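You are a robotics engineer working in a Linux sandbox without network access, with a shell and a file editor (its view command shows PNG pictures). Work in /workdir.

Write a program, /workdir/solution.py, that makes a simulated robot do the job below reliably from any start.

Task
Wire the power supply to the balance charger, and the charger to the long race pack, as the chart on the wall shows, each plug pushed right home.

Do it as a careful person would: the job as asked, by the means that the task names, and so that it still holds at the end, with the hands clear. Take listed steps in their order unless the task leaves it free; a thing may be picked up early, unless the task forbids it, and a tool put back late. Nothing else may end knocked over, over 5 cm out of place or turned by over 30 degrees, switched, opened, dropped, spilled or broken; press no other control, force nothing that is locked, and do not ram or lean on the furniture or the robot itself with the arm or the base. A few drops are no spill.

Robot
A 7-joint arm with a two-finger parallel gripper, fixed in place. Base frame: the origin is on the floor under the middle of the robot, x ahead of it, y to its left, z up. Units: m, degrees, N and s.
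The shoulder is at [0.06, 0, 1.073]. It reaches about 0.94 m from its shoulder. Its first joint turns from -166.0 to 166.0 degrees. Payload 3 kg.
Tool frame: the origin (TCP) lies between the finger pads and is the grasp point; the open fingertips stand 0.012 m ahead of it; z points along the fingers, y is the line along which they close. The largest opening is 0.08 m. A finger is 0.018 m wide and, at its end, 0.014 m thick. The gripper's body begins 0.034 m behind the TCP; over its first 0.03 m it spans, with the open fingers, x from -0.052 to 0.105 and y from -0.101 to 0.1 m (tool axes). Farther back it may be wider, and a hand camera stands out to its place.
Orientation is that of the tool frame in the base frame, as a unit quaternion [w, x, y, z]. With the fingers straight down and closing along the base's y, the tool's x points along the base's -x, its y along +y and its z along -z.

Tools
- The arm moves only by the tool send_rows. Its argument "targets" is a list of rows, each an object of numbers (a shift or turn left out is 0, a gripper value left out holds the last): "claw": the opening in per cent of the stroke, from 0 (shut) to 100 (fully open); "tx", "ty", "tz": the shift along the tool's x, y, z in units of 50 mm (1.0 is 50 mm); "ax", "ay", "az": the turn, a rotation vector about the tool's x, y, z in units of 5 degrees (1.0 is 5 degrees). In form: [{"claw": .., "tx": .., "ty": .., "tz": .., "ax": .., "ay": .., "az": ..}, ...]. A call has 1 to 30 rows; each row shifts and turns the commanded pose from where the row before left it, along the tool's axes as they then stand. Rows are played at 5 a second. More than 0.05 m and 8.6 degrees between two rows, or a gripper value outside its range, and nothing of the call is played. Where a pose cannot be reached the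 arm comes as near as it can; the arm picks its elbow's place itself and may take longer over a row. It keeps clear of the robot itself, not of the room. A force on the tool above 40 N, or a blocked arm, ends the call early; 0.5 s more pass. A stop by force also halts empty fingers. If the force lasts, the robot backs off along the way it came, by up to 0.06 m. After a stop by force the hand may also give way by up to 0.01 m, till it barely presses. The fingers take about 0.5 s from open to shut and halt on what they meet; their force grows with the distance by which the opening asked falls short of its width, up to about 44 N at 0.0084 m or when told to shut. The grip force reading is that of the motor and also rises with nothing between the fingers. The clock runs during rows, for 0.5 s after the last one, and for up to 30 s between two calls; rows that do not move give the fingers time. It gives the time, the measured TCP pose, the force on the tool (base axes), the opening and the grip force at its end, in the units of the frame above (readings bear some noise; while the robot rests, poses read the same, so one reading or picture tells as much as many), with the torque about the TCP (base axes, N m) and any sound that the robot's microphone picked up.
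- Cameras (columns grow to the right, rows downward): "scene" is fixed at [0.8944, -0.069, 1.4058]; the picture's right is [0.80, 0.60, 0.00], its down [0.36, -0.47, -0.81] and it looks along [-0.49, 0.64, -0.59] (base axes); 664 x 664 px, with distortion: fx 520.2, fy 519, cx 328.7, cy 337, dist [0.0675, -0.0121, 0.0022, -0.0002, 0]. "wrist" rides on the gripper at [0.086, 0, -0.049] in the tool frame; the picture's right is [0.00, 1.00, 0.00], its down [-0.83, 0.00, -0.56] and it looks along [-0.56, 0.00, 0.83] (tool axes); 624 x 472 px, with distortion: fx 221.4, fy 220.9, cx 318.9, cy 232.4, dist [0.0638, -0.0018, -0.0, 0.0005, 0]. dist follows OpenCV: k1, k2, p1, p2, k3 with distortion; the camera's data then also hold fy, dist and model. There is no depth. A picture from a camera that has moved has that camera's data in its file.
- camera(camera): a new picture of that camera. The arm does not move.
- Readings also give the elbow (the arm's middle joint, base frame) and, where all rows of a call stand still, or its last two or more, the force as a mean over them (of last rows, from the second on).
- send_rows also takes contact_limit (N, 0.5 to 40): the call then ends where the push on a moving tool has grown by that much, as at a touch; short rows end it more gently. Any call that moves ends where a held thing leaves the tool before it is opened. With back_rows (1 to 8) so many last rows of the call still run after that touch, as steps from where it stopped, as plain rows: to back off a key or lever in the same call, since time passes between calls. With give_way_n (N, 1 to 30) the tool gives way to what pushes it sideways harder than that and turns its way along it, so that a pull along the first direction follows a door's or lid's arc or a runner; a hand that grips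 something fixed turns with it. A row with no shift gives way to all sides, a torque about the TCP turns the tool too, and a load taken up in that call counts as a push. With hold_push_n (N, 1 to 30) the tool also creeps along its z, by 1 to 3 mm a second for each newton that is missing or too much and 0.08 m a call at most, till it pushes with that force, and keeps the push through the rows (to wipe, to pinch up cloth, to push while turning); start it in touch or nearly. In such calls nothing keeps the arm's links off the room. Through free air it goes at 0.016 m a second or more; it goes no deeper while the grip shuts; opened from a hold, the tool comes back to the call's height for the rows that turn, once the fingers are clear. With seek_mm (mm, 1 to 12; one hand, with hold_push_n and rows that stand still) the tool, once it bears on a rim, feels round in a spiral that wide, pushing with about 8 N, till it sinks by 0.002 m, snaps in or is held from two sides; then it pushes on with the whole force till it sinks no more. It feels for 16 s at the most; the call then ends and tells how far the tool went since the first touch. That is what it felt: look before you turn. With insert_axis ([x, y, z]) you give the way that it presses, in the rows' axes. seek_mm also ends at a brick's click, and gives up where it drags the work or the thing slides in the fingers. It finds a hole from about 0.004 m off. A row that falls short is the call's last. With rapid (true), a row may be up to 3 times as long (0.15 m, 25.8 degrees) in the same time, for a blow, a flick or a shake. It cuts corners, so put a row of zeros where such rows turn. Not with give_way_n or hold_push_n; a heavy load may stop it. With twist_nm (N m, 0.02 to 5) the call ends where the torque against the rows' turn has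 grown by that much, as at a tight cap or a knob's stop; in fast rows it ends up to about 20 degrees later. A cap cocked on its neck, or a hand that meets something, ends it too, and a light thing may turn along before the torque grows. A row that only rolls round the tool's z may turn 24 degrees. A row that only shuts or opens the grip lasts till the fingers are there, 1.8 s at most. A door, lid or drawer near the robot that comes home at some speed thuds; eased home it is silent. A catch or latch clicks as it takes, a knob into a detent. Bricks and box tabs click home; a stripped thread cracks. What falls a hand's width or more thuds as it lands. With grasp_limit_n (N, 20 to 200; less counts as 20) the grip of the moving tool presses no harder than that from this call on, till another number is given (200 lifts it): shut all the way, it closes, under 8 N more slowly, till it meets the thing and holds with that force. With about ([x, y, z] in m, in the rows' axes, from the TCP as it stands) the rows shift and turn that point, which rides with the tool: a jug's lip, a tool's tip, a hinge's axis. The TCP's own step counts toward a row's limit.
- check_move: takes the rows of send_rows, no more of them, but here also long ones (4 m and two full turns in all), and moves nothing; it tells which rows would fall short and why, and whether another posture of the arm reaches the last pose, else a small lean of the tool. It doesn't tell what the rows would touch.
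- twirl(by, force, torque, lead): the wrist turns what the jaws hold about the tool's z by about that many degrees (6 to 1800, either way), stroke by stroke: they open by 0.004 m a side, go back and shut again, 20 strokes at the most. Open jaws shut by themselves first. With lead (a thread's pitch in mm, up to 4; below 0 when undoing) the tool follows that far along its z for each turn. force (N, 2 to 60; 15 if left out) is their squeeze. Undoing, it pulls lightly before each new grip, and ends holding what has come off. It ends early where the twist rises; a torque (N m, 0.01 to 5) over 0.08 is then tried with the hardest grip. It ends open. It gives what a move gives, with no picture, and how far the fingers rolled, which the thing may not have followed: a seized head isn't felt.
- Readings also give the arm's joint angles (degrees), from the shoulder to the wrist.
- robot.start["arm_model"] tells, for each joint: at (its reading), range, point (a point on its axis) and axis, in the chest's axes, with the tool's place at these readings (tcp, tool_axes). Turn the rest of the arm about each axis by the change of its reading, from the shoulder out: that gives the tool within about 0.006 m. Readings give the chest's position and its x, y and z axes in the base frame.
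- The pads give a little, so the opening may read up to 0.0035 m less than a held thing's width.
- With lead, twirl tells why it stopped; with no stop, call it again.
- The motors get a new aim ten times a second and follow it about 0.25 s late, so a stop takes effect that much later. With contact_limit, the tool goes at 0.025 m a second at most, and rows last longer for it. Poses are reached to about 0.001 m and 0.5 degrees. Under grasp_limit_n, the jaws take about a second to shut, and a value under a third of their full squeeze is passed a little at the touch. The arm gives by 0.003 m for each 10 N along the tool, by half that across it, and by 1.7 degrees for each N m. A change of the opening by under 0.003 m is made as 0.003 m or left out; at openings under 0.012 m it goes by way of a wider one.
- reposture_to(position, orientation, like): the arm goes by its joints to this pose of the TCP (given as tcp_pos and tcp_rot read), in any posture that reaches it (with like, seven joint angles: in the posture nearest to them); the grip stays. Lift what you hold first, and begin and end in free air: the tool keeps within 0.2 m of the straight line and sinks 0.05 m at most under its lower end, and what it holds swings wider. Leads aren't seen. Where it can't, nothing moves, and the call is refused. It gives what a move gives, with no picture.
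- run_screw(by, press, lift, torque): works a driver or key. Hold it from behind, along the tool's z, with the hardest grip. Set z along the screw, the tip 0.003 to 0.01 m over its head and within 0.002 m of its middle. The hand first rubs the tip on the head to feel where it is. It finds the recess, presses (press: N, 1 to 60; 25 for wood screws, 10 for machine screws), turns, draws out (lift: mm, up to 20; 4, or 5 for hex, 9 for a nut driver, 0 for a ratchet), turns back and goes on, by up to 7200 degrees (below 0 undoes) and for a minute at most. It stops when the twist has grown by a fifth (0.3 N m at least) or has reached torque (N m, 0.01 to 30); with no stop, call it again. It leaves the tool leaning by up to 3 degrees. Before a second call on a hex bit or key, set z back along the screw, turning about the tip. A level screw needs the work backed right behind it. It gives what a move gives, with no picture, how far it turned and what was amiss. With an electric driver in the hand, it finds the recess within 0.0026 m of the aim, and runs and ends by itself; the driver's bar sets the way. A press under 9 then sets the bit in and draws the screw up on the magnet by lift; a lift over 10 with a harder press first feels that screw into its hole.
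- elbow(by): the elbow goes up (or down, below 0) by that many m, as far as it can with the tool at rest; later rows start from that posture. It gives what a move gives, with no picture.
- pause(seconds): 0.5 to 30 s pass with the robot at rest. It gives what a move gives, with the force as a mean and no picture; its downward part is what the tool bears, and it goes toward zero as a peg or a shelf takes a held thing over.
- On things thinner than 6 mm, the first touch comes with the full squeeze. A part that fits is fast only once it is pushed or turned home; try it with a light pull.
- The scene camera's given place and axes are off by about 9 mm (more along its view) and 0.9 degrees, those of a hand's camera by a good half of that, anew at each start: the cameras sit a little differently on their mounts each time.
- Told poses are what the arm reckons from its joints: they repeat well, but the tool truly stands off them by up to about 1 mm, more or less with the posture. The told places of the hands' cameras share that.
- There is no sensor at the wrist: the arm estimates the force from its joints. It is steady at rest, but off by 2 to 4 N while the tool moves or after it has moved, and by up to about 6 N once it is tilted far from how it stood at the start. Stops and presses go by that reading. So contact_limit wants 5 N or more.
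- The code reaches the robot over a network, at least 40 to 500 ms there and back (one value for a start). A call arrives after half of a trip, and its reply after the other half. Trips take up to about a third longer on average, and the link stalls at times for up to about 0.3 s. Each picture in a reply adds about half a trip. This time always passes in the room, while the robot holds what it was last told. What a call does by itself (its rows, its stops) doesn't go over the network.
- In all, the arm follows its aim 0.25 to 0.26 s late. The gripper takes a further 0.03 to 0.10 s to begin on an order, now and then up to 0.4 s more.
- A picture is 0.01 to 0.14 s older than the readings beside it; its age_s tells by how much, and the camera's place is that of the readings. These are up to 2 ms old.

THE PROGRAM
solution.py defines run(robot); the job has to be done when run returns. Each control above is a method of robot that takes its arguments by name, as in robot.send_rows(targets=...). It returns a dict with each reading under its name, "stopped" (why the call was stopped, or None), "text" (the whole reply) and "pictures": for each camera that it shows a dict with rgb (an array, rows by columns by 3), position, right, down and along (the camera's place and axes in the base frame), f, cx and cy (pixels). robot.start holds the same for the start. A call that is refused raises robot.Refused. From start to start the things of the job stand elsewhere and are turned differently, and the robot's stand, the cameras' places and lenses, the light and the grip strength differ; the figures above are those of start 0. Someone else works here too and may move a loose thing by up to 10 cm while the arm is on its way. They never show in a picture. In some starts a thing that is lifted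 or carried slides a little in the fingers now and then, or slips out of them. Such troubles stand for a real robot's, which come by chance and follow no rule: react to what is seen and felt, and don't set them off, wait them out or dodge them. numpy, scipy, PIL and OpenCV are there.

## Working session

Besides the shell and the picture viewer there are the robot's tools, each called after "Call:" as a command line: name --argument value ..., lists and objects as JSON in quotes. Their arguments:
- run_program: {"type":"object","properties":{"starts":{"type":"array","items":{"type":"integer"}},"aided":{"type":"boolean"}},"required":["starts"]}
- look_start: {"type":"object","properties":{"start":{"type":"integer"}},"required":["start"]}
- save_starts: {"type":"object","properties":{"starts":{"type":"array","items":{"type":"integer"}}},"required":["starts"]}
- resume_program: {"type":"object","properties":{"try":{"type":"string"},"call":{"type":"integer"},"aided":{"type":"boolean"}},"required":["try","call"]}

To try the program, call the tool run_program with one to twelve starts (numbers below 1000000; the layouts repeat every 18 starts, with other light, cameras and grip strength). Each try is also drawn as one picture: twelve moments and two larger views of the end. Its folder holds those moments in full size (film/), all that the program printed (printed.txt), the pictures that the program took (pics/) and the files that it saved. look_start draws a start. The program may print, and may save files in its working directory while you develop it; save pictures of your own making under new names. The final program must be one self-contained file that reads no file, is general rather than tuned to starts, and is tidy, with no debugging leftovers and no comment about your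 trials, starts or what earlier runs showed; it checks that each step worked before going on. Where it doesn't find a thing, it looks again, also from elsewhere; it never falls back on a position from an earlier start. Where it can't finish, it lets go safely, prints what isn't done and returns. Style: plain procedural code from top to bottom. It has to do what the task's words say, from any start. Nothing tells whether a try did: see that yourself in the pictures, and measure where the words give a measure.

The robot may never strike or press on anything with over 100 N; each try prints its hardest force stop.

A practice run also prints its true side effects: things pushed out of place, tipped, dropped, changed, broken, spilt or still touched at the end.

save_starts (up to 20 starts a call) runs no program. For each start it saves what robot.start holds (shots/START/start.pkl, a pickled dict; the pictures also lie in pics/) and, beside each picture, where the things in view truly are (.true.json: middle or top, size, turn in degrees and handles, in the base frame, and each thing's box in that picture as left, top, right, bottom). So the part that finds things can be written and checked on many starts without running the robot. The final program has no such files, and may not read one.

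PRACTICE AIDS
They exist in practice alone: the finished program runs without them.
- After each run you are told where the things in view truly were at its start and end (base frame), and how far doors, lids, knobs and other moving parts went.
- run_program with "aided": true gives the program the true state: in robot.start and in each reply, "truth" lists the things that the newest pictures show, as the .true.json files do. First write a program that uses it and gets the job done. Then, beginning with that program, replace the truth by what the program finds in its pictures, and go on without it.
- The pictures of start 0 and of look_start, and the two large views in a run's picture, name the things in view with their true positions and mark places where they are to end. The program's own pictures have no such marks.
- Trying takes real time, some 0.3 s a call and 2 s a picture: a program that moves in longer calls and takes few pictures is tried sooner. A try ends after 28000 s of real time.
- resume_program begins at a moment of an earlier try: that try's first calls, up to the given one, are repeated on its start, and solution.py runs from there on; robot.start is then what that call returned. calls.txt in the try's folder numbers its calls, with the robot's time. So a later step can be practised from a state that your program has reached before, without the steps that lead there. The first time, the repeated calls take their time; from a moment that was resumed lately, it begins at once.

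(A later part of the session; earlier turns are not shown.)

```bash
cd /workdir; ls; ls my src; cat my/mk.sh; wc -l src/*; cat src/a_base.py
```

```text
my
pics
runs
shots
solution.py
src
start0
my:
ba0.py
ba1.py
ba2.py
clean.py
design.py
e1.py
e2.py
e3.py
e4.py
e5.py
exp.py
exp2.py
geo.py
head0.py
ih.py
lay.py
lg.py
mk.sh
moves.pkl
o.npy
o1.txt
o2.txt
scene0.png
scene1.png
scene2.png
seq.py
sheet.py
show.py
slide.py
src_old
t1.py
t2.py
t3.py
t_ih.py
t_ih2.py
t_ih3.py
t_map.py
t_plan.py
t_sim.py
t_slide.py
t_spot.py
t_tr.py
t_under.py
z.png
z2.png

src:
a_base.py
b_survey.py
c_map.py
d_plan.py
e_act.py
x_aided.py
x_dev.py
cd /workdir; cat src/a_base.py src/b_survey.py src/c_map.py src/d_plan.py src/e_act.py > my/clean.py
if [ "$1" = dev ]; then cat my/clean.py src/x_dev.py > solution.py; else cp my/clean.py solution.py; fi
python3 -c "import solution"
  245 src/a_base.py
  182 src/b_survey.py
  274 src/c_map.py
  309 src/d_plan.py
  264 src/e_act.py
   93 src/x_aided.py
   83 src/x_dev.py
 1450 total
"""Wire the supply to the charger, and the charger to the pack, as the wall chart shows.

The hand camera measures the ten sockets and, with them, its own mounting. Before every move the
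program maps the five leads anew. It drags a lead aside where one is in the way; else it takes the
plug that is due, looks at how it sits in the fingers, and pushes it into its socket until it snaps
home. Lengths are in m and angles in radians, unless other units are named.
"""
from contextlib import suppress
from itertools import combinations, permutations
from types import SimpleNamespace

import cv2
import numpy as np
from scipy import ndimage
from scipy.optimize import least_squares
from scipy.spatial import cKDTree
from scipy.spatial.transform import Rotation

UP = np.array([0.0, 0.0, 1.0])
BENCH_GUESS = 0.75
BENCH_DEPTH = 0.29
SOCKET_HEIGHT = 0.042
SOCKET_RADIUS = 0.009

# Along each face, from its first socket to the right: the sockets, and the ends of the housing.
# "beside" is roughly how far that first socket lies from the charger's.
DEVICES = {
    "charger": dict(sockets={"IN +": (0.0, "red"), "IN -": (0.038, "black"), "OUT +": (0.106, "red"),
                             "OUT -": (0.144, "black"), "BAL": (0.182, "white")},
                    ends=(-0.021, 0.206), height=0.078, proud=0.0, beside=0.0),
    "supply": dict(sockets={"+": (0.0, "red"), "-": (0.040, "black")},
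                   ends=(-0.088, 0.069), height=0.084, proud=0.0, beside=-0.153),
    "pack": dict(sockets={"+": (0.0, "red"), "BAL": (0.045, "white"), "-": (0.090, "black")},
                 ends=(-0.032, 0.122), height=0.072, proud=0.006, beside=0.297),
}

# Places of the hand camera for the survey: along the faces, before them, height, swing and tilt in degrees.
SURVEY_VIEWS = ((0.37, 0.14, 0.17, -30, -15), (0.40, 0.10, 0.17, 80, 0), (0.34, 0.09, 0.13, 25, 30),
                (0.21, 0.10, 0.17, 85, 0), (0.14, 0.12, 0.17, -25, -15), (0.07, 0.12, 0.12, 10, 30),
                (0.02, 0.10, 0.17, -80, 0), (-0.09, 0.09, 0.15, -30, 25), (-0.19, 0.10, 0.17, -75, 0),
                (-0.15, 0.12, 0.17, 30, -12))

# The leads. A plug's pose is (x, y, z of its nose, where the pin begins; yaw; pitch).
COLOURS = ("red", "black", "white")
PIN_LENGTH = {"red": 0.015, "black": 0.015, "white": 0.009}
PLUG_COUNT = {"red": 4, "black": 4, "white": 2}
PLUG_LENGTH = 0.036
PLUG_AXIS = 0.0055
CABLE_LENGTHS = (0.305, 0.35)
CABLE_STEP = 0.007
NODES = 23
GRIP_NODES = (1, NODES - 2)

# The map of the bench, in the bench's frame.
MAP_CORNER = np.array([-0.39, -0.555, -0.005])
MAP_CELL = np.array([0.0015, 0.0015, 0.0035])
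MAP_SHAPE = (310, 630, 24)
MAP_VIEWS = ((-0.13, 0.20), (-0.25, 0.21), (-0.25, 0.06), (-0.13, 0.00), (-0.25, -0.10), (-0.13, -0.17),
             (-0.25, -0.27), (-0.13, -0.36), (-0.25, -0.43))

# The wiring of the chart, in two stages: the sockets that each lead joins, the left one first.
STAGES = (((("supply", "+"), ("charger", "IN +")), (("supply", "-"), ("charger", "IN -"))),
          ((("charger", "OUT +"), ("pack", "+")), (("charger", "BAL"), ("pack", "BAL")),
           (("charger", "OUT -"), ("pack", "-"))))
LINKS = STAGES[0] + STAGES[1]

# Handling: the tilt of the fingers, heights of the tool point, and where on the bench the hand may work.
TILT = np.radians(8)
GRIP_HEIGHT = 0.0145
CARRY_HEIGHT = 0.074
DRAG_LIFT = 0.012
CLEAR_HEIGHT = 0.115
WORK_AREA = np.array([(-0.34, -0.50), (-0.04, 0.31)])
BENCH_RIGHT_END = -0.575


class GiveUp(Exception):
    """The job cannot be carried on safely."""


# ---------------------------------------------------------------- geometry

def heading(angle):
    return np.array([np.cos(angle), np.sin(angle), 0.0])


def wrap(angle):
    return (angle + np.pi) % (2 * np.pi) - np.pi


def ramp(value, low, high):
    return np.clip((value - low) / (high - low), 0, 1)


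def respaced(line, count):
    """The line of points, or each of several, with count points instead."""
    size = line.shape[-2]
    return np.maximum(1 - abs(np.linspace(0, size - 1, count)[:, None] - np.arange(size)), 0) @ line


def rectangle_gap(along, across, back, front, half_width):
    """Distance from a rectangle in the plan; negative inside it."""
    along, across = np.maximum(back - along, along - front), abs(across) - half_width
    return np.hypot(np.maximum(along, 0), np.maximum(across, 0)) + np.minimum(np.maximum(along, across), 0)


def hand_axes(yaw, tilt=TILT):
    """Tool axes with the fingers down, the camera behind them and the tips tilted forward by tilt."""
    level = np.column_stack([-heading(yaw), heading(yaw + np.pi / 2), -UP])
    return level @ Rotation.from_rotvec([0, -tilt, 0]).as_matrix()


# ---------------------------------------------------------------- moving

def tool_pose(job):
    """The measured pose of the tool in job.frame, the frame that all poses and views are kept in."""
    w, x, y, z = job.reading["tcp_rot"]
    origin, axes = job.frame
    return (job.reading["tcp_pos"] - origin) @ axes, axes.T @ Rotation.from_quat([x, y, z, w]).as_matrix()


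def rows_between(start, end, step, turn=np.radians(8)):
    (p0, r0), (p1, r1) = start, end
    spin = Rotation.from_matrix(r0.T @ r1).as_rotvec()
    count = max(1, int(np.ceil(max(np.linalg.norm(p1 - p0) / step, np.linalg.norm(spin) / turn))))
    rows = []
    for i in range(count):
        axes = r0 @ Rotation.from_rotvec(spin * i / count).as_matrix()
        values = np.r_[axes.T @ (p1 - p0) / 0.05, np.degrees(spin) / 5] / count
        rows.append(dict(zip(("tx", "ty", "tz", "ax", "ay", "az"), map(float, values))))
    return rows


def listen(job, reply):
    """Count the snaps of plugs that go home, and note the pop of one that comes out."""
    sounds = " ".join(line for line in reply["text"].split("\n") if line.startswith("heard"))
    job.snaps += "snap" in sounds
    if "pop" in sounds:
        job.popped, job.felt = True, set()
    return reply


def send(job, rows, **limits):
    """Play rows; False if a force ended them early or the arm fell short."""
    for i in range(0, len(rows), 30):
        job.reading = listen(job, job.robot.send_rows(targets=rows[i:i + 30], **limits))
        if job.reading["stopped"] or "out of reach" in job.reading["text"]:
            job.aim = tool_pose(job)
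            return False
    return True


def travel(job, poses, step=0.04, opening=None, **limits):
    """Move through the poses and come to rest. False if the last one was not reached."""
    rows = []
    for start, end in zip([job.aim] + poses[:-1], poses):
        rows += rows_between(start, end, step)
    if opening is not None:
        rows[0]["claw"] = float(100 * opening / 0.08)
    if not send(job, rows + [dict(tx=0.0)], **limits):
        return False
    reached = np.linalg.norm(tool_pose(job)[0] - poses[-1][0]) < 0.004
    job.aim = poses[-1] if reached else tool_pose(job)
    return reached


def move(job, position, axes=None, **options):
    return travel(job, [(np.array(position, float), job.aim[1] if axes is None else axes)], **options)


def untwist(job):
    """Bring the raised arm back to its usual posture if the wrist has turned over, as it may close to the stand."""
    origin, axes = job.frame
    orientation = np.roll(Rotation.from_matrix(axes @ hand_axes(0)).as_quat(), 1).tolist()
    for x, z in ((-0.13, 0.26), (-0.17, 0.22), (-0.10, 0.32), (-0.15, 0.36), (-0.12, 0.2), (-0.2, 0.3)):
        joints = job.reading["joint angles"]
        if abs(joints[4]) < 80 and joints[5] > 0:
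            return
        place = origin + axes @ (x, job.aim[0][1], z)
        azimuth, yaw = np.degrees([np.arctan2(place[1], place[0]), np.arctan2(axes[1, 0], axes[0, 0])])
        with suppress(job.robot.Refused):
            job.reading = listen(job, job.robot.reposture_to(position=place.tolist(), orientation=orientation,
                                                             like=[azimuth, -20, 0, 150, 0, 45, azimuth - yaw]))
            job.aim = tool_pose(job)


def set_opening(job, opening):
    send(job, [dict(claw=float(100 * opening / 0.08)), dict(tx=0.0), dict(tx=0.0)])
    return job.reading["grip_width"]


# ---------------------------------------------------------------- cameras

def as_view(picture):
    return SimpleNamespace(
        rgb=np.asarray(picture["rgb"]), position=np.array(picture["position"], float),
        axes=np.column_stack([picture["right"], picture["down"], picture["along"]]),
        focal=np.array([picture["f"], picture.get("fy", picture["f"])], float),
        centre=np.array([picture["cx"], picture["cy"]], float),
        dist=np.array(picture.get("dist", np.zeros(5)), float))


def remounted(view, mount):
    """The view with the camera shifted by mount[:3] and turned by mount[3:] in its own axes."""
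    return SimpleNamespace(**{**vars(view), "position": view.position + view.axes @ mount[:3],
                              "axes": view.axes @ Rotation.from_rotvec(mount[3:]).as_matrix()})


def take_picture(job, camera="wrist"):
    view = as_view(listen(job, job.robot.camera(camera=camera))["pictures"][camera])
    origin, axes = job.frame
    view.position, view.axes = (view.position - origin) @ axes, axes.T @ view.axes
    return view


def project(view, points):
    """Pixels of points; those behind the camera or far outside its field land off the picture."""
    local = (points - view.position) @ view.axes
    depth = np.maximum(local[..., 2], 1e-6)
    x, y = np.clip(local[..., 0] / depth, -2.5, 2.5), np.clip(local[..., 1] / depth, -2.5, 2.5)
    k1, k2, p1, p2, k3 = view.dist
    r2 = x * x + y * y
    bounded = np.minimum(r2, 4.0)
    gain = 1 + bounded * (k1 + bounded * (k2 + bounded * k3))
    bent = np.stack([x * gain + 2 * p1 * x * y + p2 * (r2 + 2 * x * x),
                     y * gain + 2 * p2 * x * y + p1 * (r2 + 2 * y * y)], -1)
    return np.where(local[..., 2:] > 1e-3, bent * view.focal + view.centre, -1000.0)


def sample(image, pixels, outside=0):
    pixels = pixels.astype(np.float32)
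    return cv2.remap(image, pixels[..., 0], pixels[..., 1], cv2.INTER_LINEAR, borderValue=(outside,) * 4)


def plane_grid(origin, along_columns, along_rows, columns, rows):
    i, j = np.meshgrid(np.arange(columns), np.arange(rows))
    return origin + i[..., None] * along_columns + j[..., None] * along_rows


def camera_pose(place, yaw, tilt):
    """The tool pose that puts the hand camera at place."""
    axes = hand_axes(yaw, tilt)
    return place - axes @ np.array([0.086, 0.0, -0.049]), axes
```

```bash
cd /workdir; cat src/d_plan.py
```

```text
# ---------------------------------------------------------------- room for the hand

def soft_obstacles(leads, own, index, skip):
    """Spheres (x, y, z, radius) along all leads, but for the points of the own line that skip names."""
    spheres = []
    for lead in leads:
        line = lead_line(lead, index)
        radius = np.full(len(line), 0.002)
        radius[:5] = radius[-5:] = 0.006
        line = np.column_stack([line, radius])
        line = np.stack([line[:-1], (line[:-1] + line[1:]) / 2], 1)
        spheres.append((np.delete(line, skip, 0) if lead is own else line).reshape(-1, 4))
        spheres += [np.column_stack([plug_points(end.pose, [5, 1000 * PIN_LENGTH[lead.colour]], [0]), [0.002] * 2])
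                    for n, end in enumerate(lead.ends) if not end.socket and (lead is not own or n != index)]
    return np.vstack(spheres)


def soft_room(spheres, places, yaws, openings, ahead=0.0):
    """Room between leads and what comes down on them: the fingers, the camera and a strip ahead."""
    dx, dy, dz = np.moveaxis(spheres[:, :3] - places[:, None], -1, 0)
    cos, sin = np.cos(yaws)[:, None], np.sin(yaws)[:, None]
    along, across = dx * cos + dy * sin, dy * cos - dx * sin
    raised = ramp(dz, -0.005, 0.02)
    gaps = rectangle_gap(along, across, -0.008 - 0.007 * raised, 0.011, openings[:, None] / 2 + 0.014)
    gaps = np.minimum(gaps, rectangle_gap(along, across, 0, ahead, 0.002))
    gaps = np.minimum(gaps, np.maximum(rectangle_gap(along, across, -0.115, -0.03, 0.022), 0.03 - dz))
    return np.maximum(gaps - spheres[:, 3], -0.013 - dz - spheres[:, 3]).min(1)


def rigid_room(job, places, yaws, tilt=TILT):
    """Room between the hand and the housings, the seated plugs and what stands beside the bench."""
    boxes = [(front, 0.2, right, left, height) for front, right, left, height in device_boxes(job)]
    boxes.append((-0.4, 0.2, -1.0, BENCH_RIGHT_END, 0.11))
    for socket in job.seated:
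        x, y, z = seated_pose(job, socket)[:3]
        boxes.append((x - 0.032, x, y - 0.007, y + 0.007, z + PLUG_AXIS))
    hand = np.array([(x, y, -0.034) for x in np.linspace(-0.034, 0.034, 7) for y in np.linspace(-0.104, 0.104, 13)]
                    + [(x, y, z) for x, z in ((-0.052, -0.042), (0.06, -0.03), (0.085, -0.03), (0.106, -0.03))
                       for y in (-0.022, 0, 0.022)]
                    + [(x, side * y, z) for x in (-0.01, 0.01) for side in (-1, 1)
                       for y, z in ((0.01, 0.012), (0.025, 0.012), (0.036, -0.022))]) @ hand_axes(0, tilt).T
    cos, sin = np.cos(yaws)[:, None], np.sin(yaws)[:, None]
    x, y = places[:, :1] + hand[:, 0] * cos - hand[:, 1] * sin, places[:, 1:2] + hand[:, 0] * sin + hand[:, 1] * cos
    z = places[:, 2:] + hand[:, 2]
    return np.min([np.maximum(rectangle_gap(x, y - (right + left) / 2, near, far, (left - right) / 2), z - top).min(1)
                   for near, far, right, left, top in boxes], axis=0)


def arm_reaches(job, places, yaws):
    """Whether the places are clear of the arm's stand, and its last joint can give these yaws there."""
    away = places + job.frame[0] @ job.frame[1]
    turn = wrap(yaws) - np.arctan2(away[:, 1], away[:, 0])
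    return (turn > np.radians(-105)) & (abs(wrap(yaws)) < np.radians(150)) & (np.hypot(*away.T[:2]) > 0.27)


def visits(job, places):
    """How often the fingers were sent to each of these places since a plug last went in."""
    return sum((np.linalg.norm(places - place, axis=-1) < 0.01 for place in job.visited), np.zeros(len(places)))


def best_grip(job, spheres, colour, pose):
    """The best grip on a plug for pushing it in. Its room is below 0 if none will do.

    The fingers may come down askew: they turn the plug as they shut.
    """
    depth, skew = (grid.ravel() for grid in np.meshgrid((0.018, 0.021, 0.024), np.radians(range(-30, 31, 5))))
    places = pose[:3] - depth[:, None] * pointing(pose[3], pose[4])
    places[:, 2] = GRIP_HEIGHT + np.where(places[:, 2] > PLUG_AXIS + 0.003, places[:, 2] - PLUG_AXIS, 0)
    yaws = wrap(pose[3] + skew)
    openings = 0.006 + 0.012 / np.cos(skew) + 0.018 * abs(np.tan(skew))
    room = np.minimum(soft_room(spheres, places, yaws, openings, 0.018 + PIN_LENGTH[colour]) - 0.0015,
                      rigid_room(job, places, yaws) - 0.003)
    usable = arm_reaches(job, places, yaws) & (visits(job, places) < 2) & (abs(pose[4]) < np.radians(12))
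    room = np.where(usable, room, -0.03)
    best = (np.minimum(room, 0.008) - 0.006 * abs(skew) - 0.3 * (depth - 0.018) + (room > 0)).argmax()
    return SimpleNamespace(place=places[best], yaw=yaws[best], opening=openings[best], depth=depth[best],
                           room=room[best])


def plan_grip(job, leads, lead, index):
    return best_grip(job, soft_obstacles(leads, lead, index, slice(0, 9)), lead.colour, lead.ends[index].pose)


def plan_pinch(job, leads, lead, node):
    """The best way to pinch the lead at this node. Its room is below 0 if none will do."""
    if node in GRIP_NODES:
        return plan_grip(job, leads, lead, GRIP_NODES.index(node))
    line = lead_line(lead)
    at = 5 + round((node - 2) / (NODES - 5) * (len(lead.cable) - 1))
    tangent = line[at - 1] - line[at + 1]
    skew = np.radians(np.tile([0, -15, 15, -30, 30], 2))
    yaws = wrap(np.arctan2(tangent[1], tangent[0]) + skew + np.repeat([0, np.pi], 5))
    places = np.tile(np.append(line[at, :2], max(GRIP_HEIGHT - 0.001, line[at, 2] + 0.005)), (len(yaws), 1))
    openings = 0.012 + 0.018 * abs(np.tan(skew))
    spheres = soft_obstacles(leads, lead, 0, slice(at - 4, at + 4))
    room = np.minimum(soft_room(spheres, places, yaws, openings) - 0.0015, rigid_room(job, places, yaws) - 0.003)
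    usable = arm_reaches(job, places, yaws) & (visits(job, places) < 2) & (places[:, 0] > 0.01 - BENCH_DEPTH)
    room = np.where(usable, room, -0.03)
    best = (np.minimum(room, 0.008) - 0.006 * abs(skew) - 0.001 * abs(yaws) + (room > 0)).argmax()
    return SimpleNamespace(place=places[best], yaw=yaws[best], opening=openings[best], room=room[best])


# ---------------------------------------------------------------- foreseeing how the leads will lie

def lead_nodes(lead):
    """The lead in the plan as evenly spaced nodes from nose to nose, three of them on each plug."""
    first, last = (plug_points(end.pose, [0, -18, -36], [0]) for end in lead.ends)
    return np.vstack([first, respaced(lead.cable, NODES - 4)[1:-1], last[::-1]])[:, :2]


def slide(lead, nodes, node, shifts, turn=(0.0, 0.0)):
    """How the lead slides when one node is drawn along each of the shifts: its nodes by step and shift.

    Each step is the least movement, against friction and stiffness, that keeps the lead's length.
    turn is added on the way to the chord between the neighbours of the held node.
    """
    steps = 16
    links, bends = np.diff(np.eye(NODES), axis=0), np.diff(np.eye(NODES), 2, axis=0)
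    friction, stiffness = np.ones(NODES), np.full(NODES - 2, 800.0)
    friction[:3], friction[-3:] = (1e5 if end.socket else (8, 150, 8) for end in lead.ends)
    friction[node], stiffness[[0, -1]] = 1e6, 2e4
    chord = links[node - 1] + links[node]
    drag = np.kron(np.diag(friction) + bends.T * stiffness @ bends + 2e4 * np.outer(chord, chord), np.eye(2))
    drive = (1e6 * np.kron(np.eye(NODES)[node], shifts) + 2e4 * np.kron(chord, turn)) / steps
    lengths = np.linalg.norm(np.diff(nodes, axis=0), axis=1)
    states = [np.repeat(nodes[None], len(shifts), 0)]
    for _ in range(steps):
        runs = np.diff(states[-1], axis=1)
        now = np.linalg.norm(runs, axis=2)
        stretch = (links[:, :, None] * (runs / now[..., None])[:, :, None]).reshape(len(shifts), NODES - 1, -1)
        load = drive + 2e4 * ((lengths - now)[:, None] @ stretch)[:, 0]
        motion = np.linalg.solve(drag + 2e4 * stretch.transpose(0, 2, 1) @ stretch, load[..., None])
        states.append(states[-1] + motion.reshape(-1, NODES, 2))
    return np.array(states[1:])


def carried(lead, nodes, index, noses):
    """The lead's nodes once this plug is brought to each of the places, pointing at the sockets."""
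    node = GRIP_NODES[index]
    turn = np.array([PLUG_LENGTH if index else -PLUG_LENGTH, 0]) - (nodes[node + 1] - nodes[node - 1])
    return slide(lead, nodes, node, noses - (0.018, 0) - nodes[node], turn)[-1]


def loose_plugs(lead, nodes):
    """For each loose plug of the lead: its grip point, its pin's tip and the nodes from its end on."""
    return [(own[..., 1, :], 1.8 * own[..., 0, :] - 0.8 * own[..., 1, :], own)
            for end, own in zip(lead.ends, (nodes, nodes[..., ::-1, :])) if not end.socket]


def loop_depth(job, link, grip, tip):
    """How far a plug intrudes on the place that the lead of this link takes up once it is in."""
    left, right = (seated_pose(job, socket)[1] for socket in link)
    span = left - right
    gaps = [rectangle_gap(point[..., 0], point[..., 1] - (left + right) / 2, 0.4 * span - 0.155, 1, span / 2 - 0.06)
            for point in (grip, tip)]
    return np.maximum(0.088 - gaps[0], 0.064 - gaps[1])


def gap_to(lead, points):
    return cKDTree(respaced(lead_line(lead)[:, :2], 110)).query(points, distance_upper_bound=0.05)[0]


def mess(job, leads, order, lead, nodes):
    """How much this lead would hinder the work, in each of the shapes that nodes gives.

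    order holds the open leads by their turn; what hinders the first of them counts most.
    """
    turn = {each.link: n for n, each in enumerate(order)}
    weight = {each.link: 1.0 if each is order[0] else 0.4 for each in leads}
    others = [other for other in leads if other is not lead]
    earlier = [other for other in others if turn.get(other.link, -1) < turn[lead.link]]
    middle = np.mean([seated_pose(job, socket)[1] for socket in lead.link])
    line = respaced(nodes, 3 * NODES)
    near, far = np.triu_indices(NODES, 6)
    total = ramp(np.linalg.norm(nodes[..., near, :] - nodes[..., far, :], axis=-1).min(-1), 0.045, 0.01)
    for grip, tip, own in loose_plugs(lead, nodes):
        yaw = abs(np.arctan2(tip[..., 1] - grip[..., 1], tip[..., 0] - grip[..., 0]))
        swing = np.clip(yaw - 0.3, 0, np.pi / 2)
        gaps = [np.linalg.norm(own[..., 5:, :] - grip[..., None, :], axis=-1).min(-1)]
        gaps += [np.minimum(gap_to(other, grip), gap_to(other, tip) + 0.02) for other in others]
        total += weight[lead.link] * (ramp(np.min(gaps, axis=0), 0.04, 0.022) + 0.15 * yaw + ramp(yaw, 1.6, 2.4)
                                      + ramp(grip[..., 0] + 0.104 * np.sin(swing) + 0.04 * np.cos(swing), -0.04, 0))
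        total += abs(grip[..., 1] - middle) + 40 * np.maximum(0.06 - BENCH_DEPTH - grip[..., 0], 0) \
            + 40 * np.maximum(abs(grip[..., 1] - WORK_AREA[:, 1].mean()) - np.ptp(WORK_AREA[:, 1]) / 2, 0)
        for other in earlier:
            depth = loop_depth(job, other.link, grip, tip)
            total += weight[other.link] * (0.6 * ramp(depth, -0.012, 0.008) + 6 * np.maximum(depth, 0))
    for other in others:
        for grip, _, _ in loose_plugs(other, lead_nodes(other)):
            total += weight[other.link] * ramp(np.linalg.norm(line - grip, axis=-1).min(-1), 0.04, 0.022)
        goes_first = 0 <= turn.get(other.link, -1) < turn[lead.link]
        if other.link in lead.under:
            harm = 0.2 if goes_first else weight[lead.link]
        else:
            harm = weight[other.link] if goes_first else 0.2
        contact = ramp(gap_to(other, line), 0.012, 0.004)
        total += harm * (contact.max(-1) + 0.03 * contact.sum(-1))
    return total


# ---------------------------------------------------------------- choosing the next move

def plug_moves(job, leads, lead):
    """The plugs of this lead that can be gripped, with their sockets; first the one that leaves the other most room."""
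    nodes = lead_nodes(lead)
    runs = np.diff(nodes, axis=0)
    first = lead.ends[0].socket or lead.link[int(wrap(np.diff(np.arctan2(runs[:, 1], runs[:, 0]))).sum() < 0)]
    moves = []
    for index, socket in enumerate(lead.link if first == lead.link[0] else lead.link[::-1]):
        grip = None if lead.ends[index].socket else plan_grip(job, leads, lead, index)
        if grip is None or grip.room <= 0:
            continue
        after = carried(lead, nodes, index, seated_pose(job, socket)[None, :2])[0]
        leaves = 0.05
        if not lead.ends[1 - index].socket:
            own = after if index else after[::-1]
            spheres = np.vstack([soft_obstacles([other for other in leads if other is not lead], None, 0, None),
                                 np.column_stack([respaced(own[4:], 50), np.full((50, 2), 0.003)])])
            pose = np.r_[own[0], PLUG_AXIS, np.arctan2(*(own[0] - own[2])[::-1]), 0]
            leaves = best_grip(job, spheres, lead.colour, pose).room
        moves.append(SimpleNamespace(lead=lead, index=index, socket=socket, grip=grip, after=after, leaves=leaves))
    return sorted(moves, key=lambda move: -min(move.leaves, 0.02) - min(move.grip.room, 0.004))


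def is_ready(job, leads, lead):
    """Whether this lead can go in now without fouling another, or its own second plug."""
    plugs = [plug for other in leads if other is not lead for plug in loose_plugs(other, lead_nodes(other))]
    return bool(lead.moves and lead.moves[0].leaves > 0.002 and not lead.under
                and all(loop_depth(job, lead.link, grip, tip) < 0.005 for grip, tip, _ in plugs))


def work_order(job, leads):
    """The open leads, stage by stage, in the order in which they hinder each other least; a begun one first."""
    stages = [[lead for lead in leads if lead.link in stage and not job.seated >= set(lead.link)] for stage in STAGES]
    stages = [stage for stage in stages if stage]
    if not stages:
        return []
    for lead in leads:
        lead.moves = plug_moves(job, leads, lead) if any(lead is due for due in stages[0]) else []

    def hindrance(order):
        return 20 * job.seated.isdisjoint(order[0].link) - 2 * is_ready(job, leads, order[0]) \
            + sum(mess(job, leads, order, lead, lead_nodes(lead)) for lead in order)

    return min((list(first) + list(then) for first in permutations(stages[0])
                for then in permutations(sum(stages[1:], []))), key=hindrance)


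def drag_risks(job, leads, lead, pinch, goals, states):
    """What speaks against each drag, by step and way: the hand or a plug running into something, or a taut cable."""
    places, yaws = goals.reshape(-1, 3), np.full(goals[..., 0].size, pinch.yaw)
    others = [other for other in leads if other is not lead]
    room = soft_room(soft_obstacles(others, None, 0, None), places + DRAG_LIFT * UP, yaws, 0 * yaws + 0.008)
    fine = (rigid_room(job, places, yaws) > 0.003) & arm_reaches(job, places, yaws) \
        & (places[:, :2] > WORK_AREA[0]).all(1) & (places[:, :2] < WORK_AREA[1]).all(1)
    nodes = lead_nodes(lead)
    if lead.ends[0].socket:
        cable = 0.018 * (np.linalg.norm(nodes - pinch.place[:2], axis=1).argmin() - 2)
        reach = np.linalg.norm(places - plug_points(lead.ends[0].pose, [-1000 * PLUG_LENGTH], [0]), axis=1)
        fine &= reach < 0.88 * cable
    risks = np.where(fine, ramp(room, 0, -0.006), 100).reshape(goals.shape[:2])
    for (grip, _, own), (start, _, _) in zip(loose_plugs(lead, states), loose_plugs(lead, nodes)):
        moved = ramp(np.linalg.norm(grip - start, axis=-1), 0.005, 0.015)
        for other in others:
            meeting = ramp(gap_to(other, own[..., :3, :]).min(-1), 0.014, 0.008)
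            risks += (1.0 if other.link in lead.under else 0.3) * moved * meeting
    return np.maximum.accumulate(risks) + 0.3 * len(lead.under)


def plan_drag(job, leads, order):
    """The pinch and drag, on any open lead, that promises to lessen the mess most; or None."""
    angles = np.radians(np.arange(0, 360, 15))
    shifts = 0.16 * pointing(angles, 0 * angles)
    reach = np.arange(1, 17)[:, None] / 16
    best = None
    for lead in order:
        nodes = lead_nodes(lead)
        before = mess(job, leads, order, lead, nodes)
        stuck = [node for index, node in enumerate(GRIP_NODES) if lead is order[0] and not lead.ends[index].socket
                 and all(move.index != index or move.leaves < 0.002 for move in lead.moves)]
        for node in (GRIP_NODES[0], *range(3, NODES - 3), GRIP_NODES[1])[4 * bool(lead.ends[0].socket):]:
            pinch = plan_pinch(job, leads, lead, node)
            if pinch.room <= 0:
                continue
            goals = pinch.place + reach[..., None] * shifts
            states = slide(lead, nodes, node, shifts[:, :2])
            gains = before - mess(job, leads, order, lead, states) - drag_risks(job, leads, lead, pinch, goals, states)
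            gains += 0.3 * ramp(np.linalg.norm(states - nodes, axis=-1)[..., stuck], 0.01, 0.04).sum(-1)
            gains -= 0.15 * reach + 0.3 * ramp(pinch.room, 0.004, 0) + 10 * (reach < 0.15)
            choice = np.unravel_index(gains.argmax(), gains.shape)
            if gains[choice] > (best.gain if best else -5):
                best = SimpleNamespace(lead=lead, pinch=pinch, goal=goals[choice], gain=gains[choice],
                                       after=states[choice])
    return best


def free_spot(job, leads, order, due):
    """Where before its socket the plug in the hand can best be laid down: a place for the tool."""
    x, y = np.meshgrid(np.arange(-0.16, -0.05, 0.02), seated_pose(job, due.socket)[1] + np.arange(-0.1, 0.11, 0.02))
    noses = np.column_stack([x.ravel(), y.ravel()])
    places, yaws = np.column_stack([noses - (due.grip.depth, 0), np.full(len(noses), GRIP_HEIGHT)]), np.zeros(len(noses))
    spheres = soft_obstacles([other for other in leads if other is not due.lead], None, 0, None)
    room = np.minimum(soft_room(spheres, places, yaws, yaws + 0.018, 0.033), rigid_room(job, places, yaws))
    span = np.linalg.norm(noses - due.after[-1 if due.index == 0 else 0], axis=1)
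    cost = mess(job, leads, order, due.lead, carried(due.lead, due.after, due.index, noses)) \
        + 3 * ramp(room, 0.006, -0.004) + 30 * np.maximum(span - 0.27, 0) - 2 * noses[:, 0]
    return places[cost.argmin()]
```

```bash
cd /workdir; cat src/e_act.py; cat src/x_dev.py
```

```text
# ---------------------------------------------------------------- looking at the work in hand

def lies_as_mapped(job, leads):
    """Whether the leads under the hand, and above all their plugs, still lie where the map has them."""
    view = hand_view(job)
    scores = colour_scores(view, 101)
    visible = np.float32(1 - view.hidden)
    for lead in leads:
        score = scores[..., COLOURS.index(lead.colour)]
        line = lead_line(lead)
        checks = [(line[(line[:, 0] < -0.045) & (line[:, 0] > -BENCH_DEPTH)], 13)]
        checks += [(plug_points(end.pose, np.linspace(-22, -3, 6), [-4, 4]), 3) for end in lead.ends
                   if np.linalg.norm(end.pose[:2] - job.aim[0][:2]) < 0.03]
        for points, slack in (check for check in checks if len(check[0])):
            pixels = project(view, points)[None]
            seen = (sample(visible, pixels)[0] > 0.99) & (np.linalg.norm(points - view.position, axis=1) < 0.22)
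            hits = sample(ndimage.maximum_filter(score, slack), pixels)[0][seen]
            if len(hits) >= 8 and np.mean(hits > 0.25) < 0.4:
                return False
    return True


def plug_edges(colour, roll):
    """The edges of a six-sided plug that show from behind and above: pairs of points (ahead of the nose, left, up)."""
    def ring(ahead, radius, degrees):
        angles = np.radians(degrees)
        return np.column_stack([ahead + 0 * angles, radius * np.cos(angles), radius * np.sin(angles)])

    def sides(points, lowest):
        return [edge for edge in zip(points[:-1], points[1:]) if edge[0][2] + edge[1][2] > 2 * lowest]

    corners, half = np.arange(-60, 241, 60) + roll, np.arange(0, 181, 45)
    nose, rear = ring(-2, 6, corners), ring(-28.5, 6, corners)
    boot, tail = ring(-30, 4.05, half), ring(-40.2, 2.5, half)
    edges = 2 * sides(nose, 2.5) + sides(rear, -3) + sides(boot, 0) + sides(tail, 0)
    edges += [(boot[0], tail[0]), (boot[-1], tail[-1])] + [edge for edge in zip(nose, rear) if edge[0][2] > 4]
    if colour != "white":
        edges += sides(ring(12, 2, np.arange(0, 181, 60)), 0)
    return np.array(edges) / 1000


def plug_in_hand(job, views, colour, depth):
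    """The pitch of the held plug and how far its axis runs under the tool point.

    The views show it before different backgrounds, with the hand turned as it is now.
    """
    images = [np.log(view.rgb + np.float32(10)) for view in views]
    slopes = [[cv2.Sobel(image, -1, *order) / 8 for order in ((1, 0), (0, 1))] for image in images]
    left, under, pitch = (grid.reshape(-1, 1, 1) for grid in np.meshgrid(
        np.arange(-1.5, 1.6, 0.5) / 1000, np.arange(2, 16, 0.5) / 1000, np.radians(np.arange(-12, 26, 1.5))))
    fits = []
    for roll in (0, 15, 30, -15):
        ahead, across, up = np.moveaxis(plug_edges(colour, roll) + (depth, 0, 0), -1, 0)
        points = np.stack([ahead * np.cos(pitch) - up * np.sin(pitch), across + left,
                           ahead * np.sin(pitch) + up * np.cos(pitch) - under], -1)
        pixels = project(views[-1], tool_pose(job)[0] + points)
        run = pixels[:, :, 1] - pixels[:, :, 0]
        unit = run / np.linalg.norm(run, axis=-1, keepdims=True)
        matches = []
        for pair in slopes:
            gx, gy = (np.array([sample(slope, pixels[:, :, 0] + share * run) for share in (0.2, 0.5, 0.8)])
                      for slope in pair)
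            square = np.linalg.norm((gx * unit[..., 1:] - gy * unit[..., :1]).mean(0), axis=-1)
            askew = np.linalg.norm(gx * unit[..., :1] + gy * unit[..., 1:], axis=-1).mean(0)
            matches.append(square / (square + 4 * askew + 0.015))
        score = (0.6 * np.mean(matches, 0) + 0.4 * np.min(matches, 0)).mean(1) \
            - (2 * abs(under - GRIP_HEIGHT + PLUG_AXIS) + 0.05 * abs(pitch)).ravel()
        fits.append((score.max(), pitch.ravel()[score.argmax()], under.ravel()[score.argmax()]))
    return max(fits)[1:]


# ---------------------------------------------------------------- handling

def rise(job):
    """Lift the empty hand clear; if a cable holds it, go down again, open wider and shake the cable off."""
    place, axes = job.aim
    for sidestep in (0, 0.012, -0.012, 0):
        move(job, np.append(job.aim[0][:2], max(place[2], CLEAR_HEIGHT)), contact_limit=8)
        if job.aim[0][2] > (CLEAR_HEIGHT - 0.005 if job.reading["stopped"] else CARRY_HEIGHT):
            return
        move(job, place + 0.015 * UP + sidestep * axes[:, 1], contact_limit=10, opening=0.03)
    raise GiveUp("a cable holds the hand")


def let_go(job, opening):
    set_opening(job, opening)
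    rise(job)


def holds_plug(job):
    return 0.0085 < job.reading["grip_width"] < 0.0128


def come_down(job, place):
    """Lower the fingers gently to this place. False if something is in their way."""
    if move(job, place + 0.02 * UP, contact_limit=10) and move(job, place + 0.003 * UP, step=0.0025, contact_limit=10):
        move(job, place + job.aim[0] - tool_pose(job)[0], step=0.0008, contact_limit=10)
    return tool_pose(job)[0][2] < place[2] + 0.0018


def take(job, leads, grip):
    """Come down on a lead and shut the fingers on it. False if it isn't there or something is in the way."""
    mapped_twice = visits(job, grip.place[None])[0] > 0
    job.visited.append(grip.place)
    if not move(job, np.append(grip.place[:2], CLEAR_HEIGHT), hand_axes(grip.yaw), opening=grip.opening):
        return False
    if not lies_as_mapped(job, leads) and not mapped_twice:
        return False
    if not come_down(job, grip.place):
        rise(job)
        return False
    set_opening(job, 0)
    return True


def lay_down(job, place):
    """Put what the fingers hold on the bench at this place."""
    if job.reading["grip_width"] > 0.0005:
        axes = hand_axes(0)
        if travel(job, [(np.append(job.aim[0][:2], CARRY_HEIGHT), job.aim[1]),
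                        (np.append(place[:2], CARRY_HEIGHT), axes)], contact_limit=10):
            come_down(job, place + 0.002 * UP)
    let_go(job, 0.018)


def hand_fits(job, mouth, depth, under, tilt):
    """Whether the hand stays clear of the housings with the plug home."""
    return rigid_room(job, (mouth + (-depth - 0.003, 0, under))[None], np.zeros(1), tilt)[0] > -0.001


def press(job, rows, **options):
    """Play rows while pushing towards the socket. True if the plug snaps in."""
    snaps = job.snaps
    send(job, rows + [dict(tx=0.0)] * 3, hold_push_n=28, insert_axis=job.aim[1][0].tolist(), **options)
    job.aim = tool_pose(job)
    return job.snaps > snaps


def push_home(job, mouth, depth, pin, pitch, under):
    """Hold the plug level before the socket, feel for the hole and push until it snaps in; or draw it back."""
    tilt = TILT - pitch
    ready, axes = mouth + (-depth - pin - 0.006, 0, under), hand_axes(0, tilt)
    if not hand_fits(job, mouth, depth, under, tilt) or not move(job, ready, axes, step=0.004, contact_limit=10):
        return False
    move(job, 2 * ready - tool_pose(job)[0])
    if press(job, [], seek_mm=5):
        return True
    if "sank" in str(job.reading["stopped"]):
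        way = -1 if np.arcsin(job.aim[1][0, 2]) > tilt + np.radians(1) else 1
        for _ in range(3):
            place, turned = job.aim
            if not holds_plug(job) or not hand_fits(job, mouth, depth, place[2] - mouth[2] + 0.001,
                                                    np.arcsin(turned[0, 2]) - way * np.radians(2)):
                break
            if press(job, [dict(ay=0.4 * way)], about=((mouth - place) @ turned).tolist()):
                return True
    for _ in range(2):
        if move(job, np.append(ready[0] - 0.004, job.aim[0][1:]), step=0.003):
            break
    return False


def plug_in(job, leads, order, due):
    """Take a plug, carry it over the other leads and push it into its socket. True if it snapped home."""
    grip, pin, mouth = due.grip, PIN_LENGTH[due.lead.colour], seated_pose(job, due.socket)[:3]
    if not take(job, leads, grip):
        return False
    if not holds_plug(job):
        let_go(job, grip.opening)
        return False
    as_taken = 0.0, tool_pose(job)[0][2] - grip.place[2] + GRIP_HEIGHT - PLUG_AXIS
    (x, y, _), axes = grip.place, hand_axes(0)
    way = [(np.array([x, y, CARRY_HEIGHT]), job.aim[1]), (np.array([min(x, -0.06), y, CARRY_HEIGHT]), job.aim[1]),
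           (np.array([-0.06, mouth[1], CARRY_HEIGHT]), axes)]
    views = []
    for leg in (way, [(mouth + (-grip.depth - pin - 0.01, 0, as_taken[1]), axes)]):
        if not (travel(job, leg, contact_limit=10) and holds_plug(job)):
            lay_down(job, free_spot(job, leads, order, due))
            return False
        views.append(hand_view(job))
    as_seen = plug_in_hand(job, views, due.lead.colour, grip.depth)
    if abs(as_seen[0]) < np.radians(3.5) and abs(as_seen[1] - as_taken[1]) < 0.0025:
        holds = [as_taken, (np.radians(5), as_taken[1] - 0.001)]
    else:
        holds = [as_seen, as_taken] if as_seen[0] < np.radians(11) else []
    for pitch, under in holds:
        if holds_plug(job) and push_home(job, mouth, grip.depth, pin, pitch, under):
            job.seated.add(due.socket)
            let_go(job, 0.018)
            return True
    lay_down(job, free_spot(job, leads, order, due))
    return False


def feel_for_plug(job, socket):
    """Find out by touch whether a plug still sits in this socket, and if so press it home once more."""
    place = seated_pose(job, socket)[:3] + (-0.02, 0, GRIP_HEIGHT - PLUG_AXIS)
    job.felt.add(socket)
    move(job, np.append(place[:2], CLEAR_HEIGHT), hand_axes(0), opening=0.018)
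    if come_down(job, place):
        set_opening(job, 0)
        if holds_plug(job):
            press(job, [])
        else:
            job.seated.discard(socket)
    let_go(job, 0.018)


def drag_lead(job, leads, drag):
    """Pinch a lead and draw it over the bench."""
    if take(job, leads, drag.pinch):
        if job.reading["grip_width"] > 0.0004:
            places = drag.pinch.place + DRAG_LIFT * UP, drag.goal + DRAG_LIFT * UP, drag.goal + 0.004 * UP
            travel(job, [(place, job.aim[1]) for place in places], contact_limit=8)
        let_go(job, max(0.012, job.reading["grip_width"] + 0.007))


def advance(job, leads, order):
    """Put in the plug that is due, unless it is better or necessary to drag a lead first."""
    lead = order[0]
    if not is_ready(job, leads, lead) and (job.drags < 4 or not lead.moves):
        drag = plan_drag(job, leads, order)
        if drag and (drag.gain > 0.2 or not lead.moves):
            job.drags += 1
            drag_lead(job, leads, drag)
            return
    if not lead.moves:
        raise GiveUp(f"a {lead.colour} plug lies where the hand cannot get at it")
    if plug_in(job, leads, order, lead.moves[0]):
        job.drags, job.visited = 0, []


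def stand_clear(job):
    """Set down whatever the fingers hold, and lift the hand."""
    try:
        job.aim = tool_pose(job)
        if job.seated or job.visited:
            if 0.0005 < job.reading["grip_width"] < 0.0115:
                lay_down(job, np.array([min(job.aim[0][0], -0.1), job.aim[0][1], GRIP_HEIGHT]))
            let_go(job, 0.03)
    except (GiveUp, job.robot.Refused) as problem:
        print(f"The hand is not clear: {problem}.")


def run(robot):
    job = SimpleNamespace(robot=robot, reading=robot.start, frame=(np.zeros(3), np.eye(3)), mount=np.zeros(6), faces={},
                          seated=set(), felt=set(), snaps=0, popped=False, drags=0, visited=[])
    job.aim = tool_pose(job)
    try:
        survey(job)
        for _ in range(45):
            leads = map_leads(job)
            order = work_order(job, leads)
            if not order:
                print("All five leads are plugged in as the chart shows.")
                return
            advance(job, leads, order)
        raise GiveUp("too many attempts failed")
    except (GiveUp, robot.Refused) as problem:
        stand_clear(job)
        empty = [" ".join(socket) for link in LINKS for socket in link if socket not in job.seated]
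        print(f"Not finished: {problem}. Sockets without a plug: {', '.join(empty) or 'none, but this is unchecked'}.")


# ---- development logging
import pickle, time, traceback
_LOG = []
_F = []
def _p(*a):
    if not _F: _F.append(open('dev.txt', 'w'))
    print(*a, file=_F[0], flush=True)
def _mm(v): return ','.join('%.0f' % x for x in np.array(v) * [1000, 1000, 1000, 57.3, 57.3][:len(v)])
def _nm(l): return l.colour[0] + str(LINKS.index(l.link))
def _st(job):
    r = job.reading; p, R = tool_pose(job)
    return 't%d p%s tilt%.1f w%.1f F%s j%.0f,%.0f %s' % (r['time_s'], _mm(p), np.degrees(np.arcsin(R[0, 2])), 1000 * r['grip_width'], _mm(np.array(r['force']) @ job.frame[1] / 1000), *r['joint angles'][4:6], (r['stopped'] or '')[11:45] + 'SHORT' * ('out of reach' in r['text']))
def _wrap(name, after):
    f = globals()[name]
    def g(*a, **k):
        r = f(*a, **k)
        after(r, *a, **k)
        return r
    globals()[name] = g
_STEP = [0, 'survey']
_JOB = []
_SUM = []
def take_picture(job, camera='wrist'):
    _JOB[:] = [job]
    rep = listen(job, job.robot.camera(camera=camera)); view = as_view(rep['pictures'][camera])
    o, A = job.frame; view.position, view.axes = (view.position - o) @ A, A.T @ view.axes
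    T = []
    for t in rep.get('truth') or []:
        if 'plug' in t['name']:
            T.append((t['name'].split()[0], (np.array(t['centre']) - o) @ A, wrap(np.radians(t['yaw'] + 90) - np.arctan2(A[1, 0], A[0, 0])), t['tilt']))
    v = remounted(view, job.mount)
    _LOG.append(dict(tag='%d%s' % tuple(_STEP), view=SimpleNamespace(**{**vars(v), 'rgb': cv2.imencode('.png', v.rgb)[1]}), truth=T, tool=tool_pose(job), w=job.reading['grip_width'], seated=set(job.seated), t=job.reading['time_s']))
    job.truth = T
    return view
_map = map_leads
def map_leads(job):
    _STEP[:] = _STEP[0] + 1, 'map'; t0 = time.time(); s0 = set(job.seated)
    leads = _map(job); _STEP[1] = 'act'
    _LOG[-1]['leads'] = leads; _LOG[-1]['visited'] = list(job.visited)
    _p('MAP', _STEP[0], 't%d' % job.reading['time_s'], 'real%.0f' % (time.time() - t0), ' '.join('%s:%.0f%s' % (_nm(l), l.cost, ''.join('<%d' % LINKS.index(k) for k in l.under)) for l in leads), 'min%.2f' % min(e.score for l in leads for e in l.ends), 'LOST %s' % (s0 - job.seated) if s0 - job.seated else '')
    return leads
def _heard(r, job, reply):
    h = [l for l in reply['text'].split('\n') if l.startswith('heard') and l != 'heard: snap']
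    if h: _p('    ', h, _st(job)); _SUM.append('<%s>' % h[0][7:])
def _ev(s, *a): _SUM.append(s); _p(' ', s, *a)
_wrap('listen', _heard)
_wrap('survey', lambda r, job: _p('survey', job.frame[0].round(4), round(np.degrees(np.arctan2(job.frame[1][1, 0], job.frame[1][0, 0])), 2), _mm(job.mount[:3]), [_mm(f) for f in job.faces.values()]))
_wrap('find_leads', lambda r, job, v, c: len(r) * 2 < PLUG_COUNT[c] and _ev('MISSING' + c[0]))
_wrap('work_order', lambda r, job, leads: r and _p('  order', ' '.join(map(_nm, r)), 'ready', is_ready(job, leads, r[0]), ['%s room%.0f leaves%.0f skew%.0f' % (_mm(m.lead.ends[m.index].pose), m.grip.room * 1000, m.leaves * 1000, np.degrees(wrap(m.grip.yaw - m.lead.ends[m.index].pose[3]))) for m in r[0].moves]))
def _dl(r, job, leads, d):
    [e for e in _LOG if 'leads' in e][-1]['drag'] = d
    _ev('d' + _nm(d.lead), 'at', _mm(np.r_[d.pinch.place, d.pinch.yaw]), 'to', _mm(d.goal), 'room%.1f gain%.1f' % (d.pinch.room * 1000, d.gain))
_wrap('drag_lead', _dl)
_ut = untwist
def untwist(job):
    r = job.reading; s = _st(job); _ut(job)
    if job.reading is not r: _ev('UNTWIST', s, '->', _st(job))
_wrap('lies_as_mapped', lambda r, *a: r or _ev('MOVED'))
_wrap('feel_for_plug', lambda r, job, s: _ev('FELT', s, s in job.seated))
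_wrap('take', lambda r, job, leads, g: (r or _SUM.append('NOTAKE'), _p('  take', r, 'dz%.1f' % (1000 * (tool_pose(job)[0][2] - g.place[2])), _st(job))))
_wrap('send', lambda r, job, rows, **k: not r and 'hold_push_n' not in k and _p('    stop', _st(job)))
_wrap('press', lambda r, job, rows, **k: (r or _SUM.append('-'), _p('    press', r, _st(job))))
_wrap('lay_down', lambda r, job, p: _ev('LAY', _mm(p)))
def _ih(r, job, views, colour, depth):
    p = tool_pose(job)[0]; e = ''
    if job.truth:
        t = min(job.truth, key=lambda t: np.linalg.norm(t[1] - p)); e = 'true pitch%d d%s' % (t[3] - 90, _mm(t[1] - p))
    _p('  inhand %.1f %.1f' % (np.degrees(r[0]), r[1] * 1000), 'w%.1f' % (job.reading['grip_width'] * 1000), e)
_wrap('plug_in_hand', _ih)
_wrap('plug_in', lambda r, job, leads, order, m: _ev(_nm(m.lead).upper() + ('' if r else 'x'), m.socket))
_run = run
def run(robot):
    t0 = time.time()
    try:
        _run(robot)
    except Exception:
        _p(traceback.format_exc()); raise
    finally:
        if _JOB:
            job = _JOB[0]; _p('END', len(job.seated), 'real%.0f' % (time.time() - t0), ' '.join(_SUM))
            pickle.dump((job.faces, job.mount, job.frame, _LOG), open('log.pkl', 'wb'))
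```

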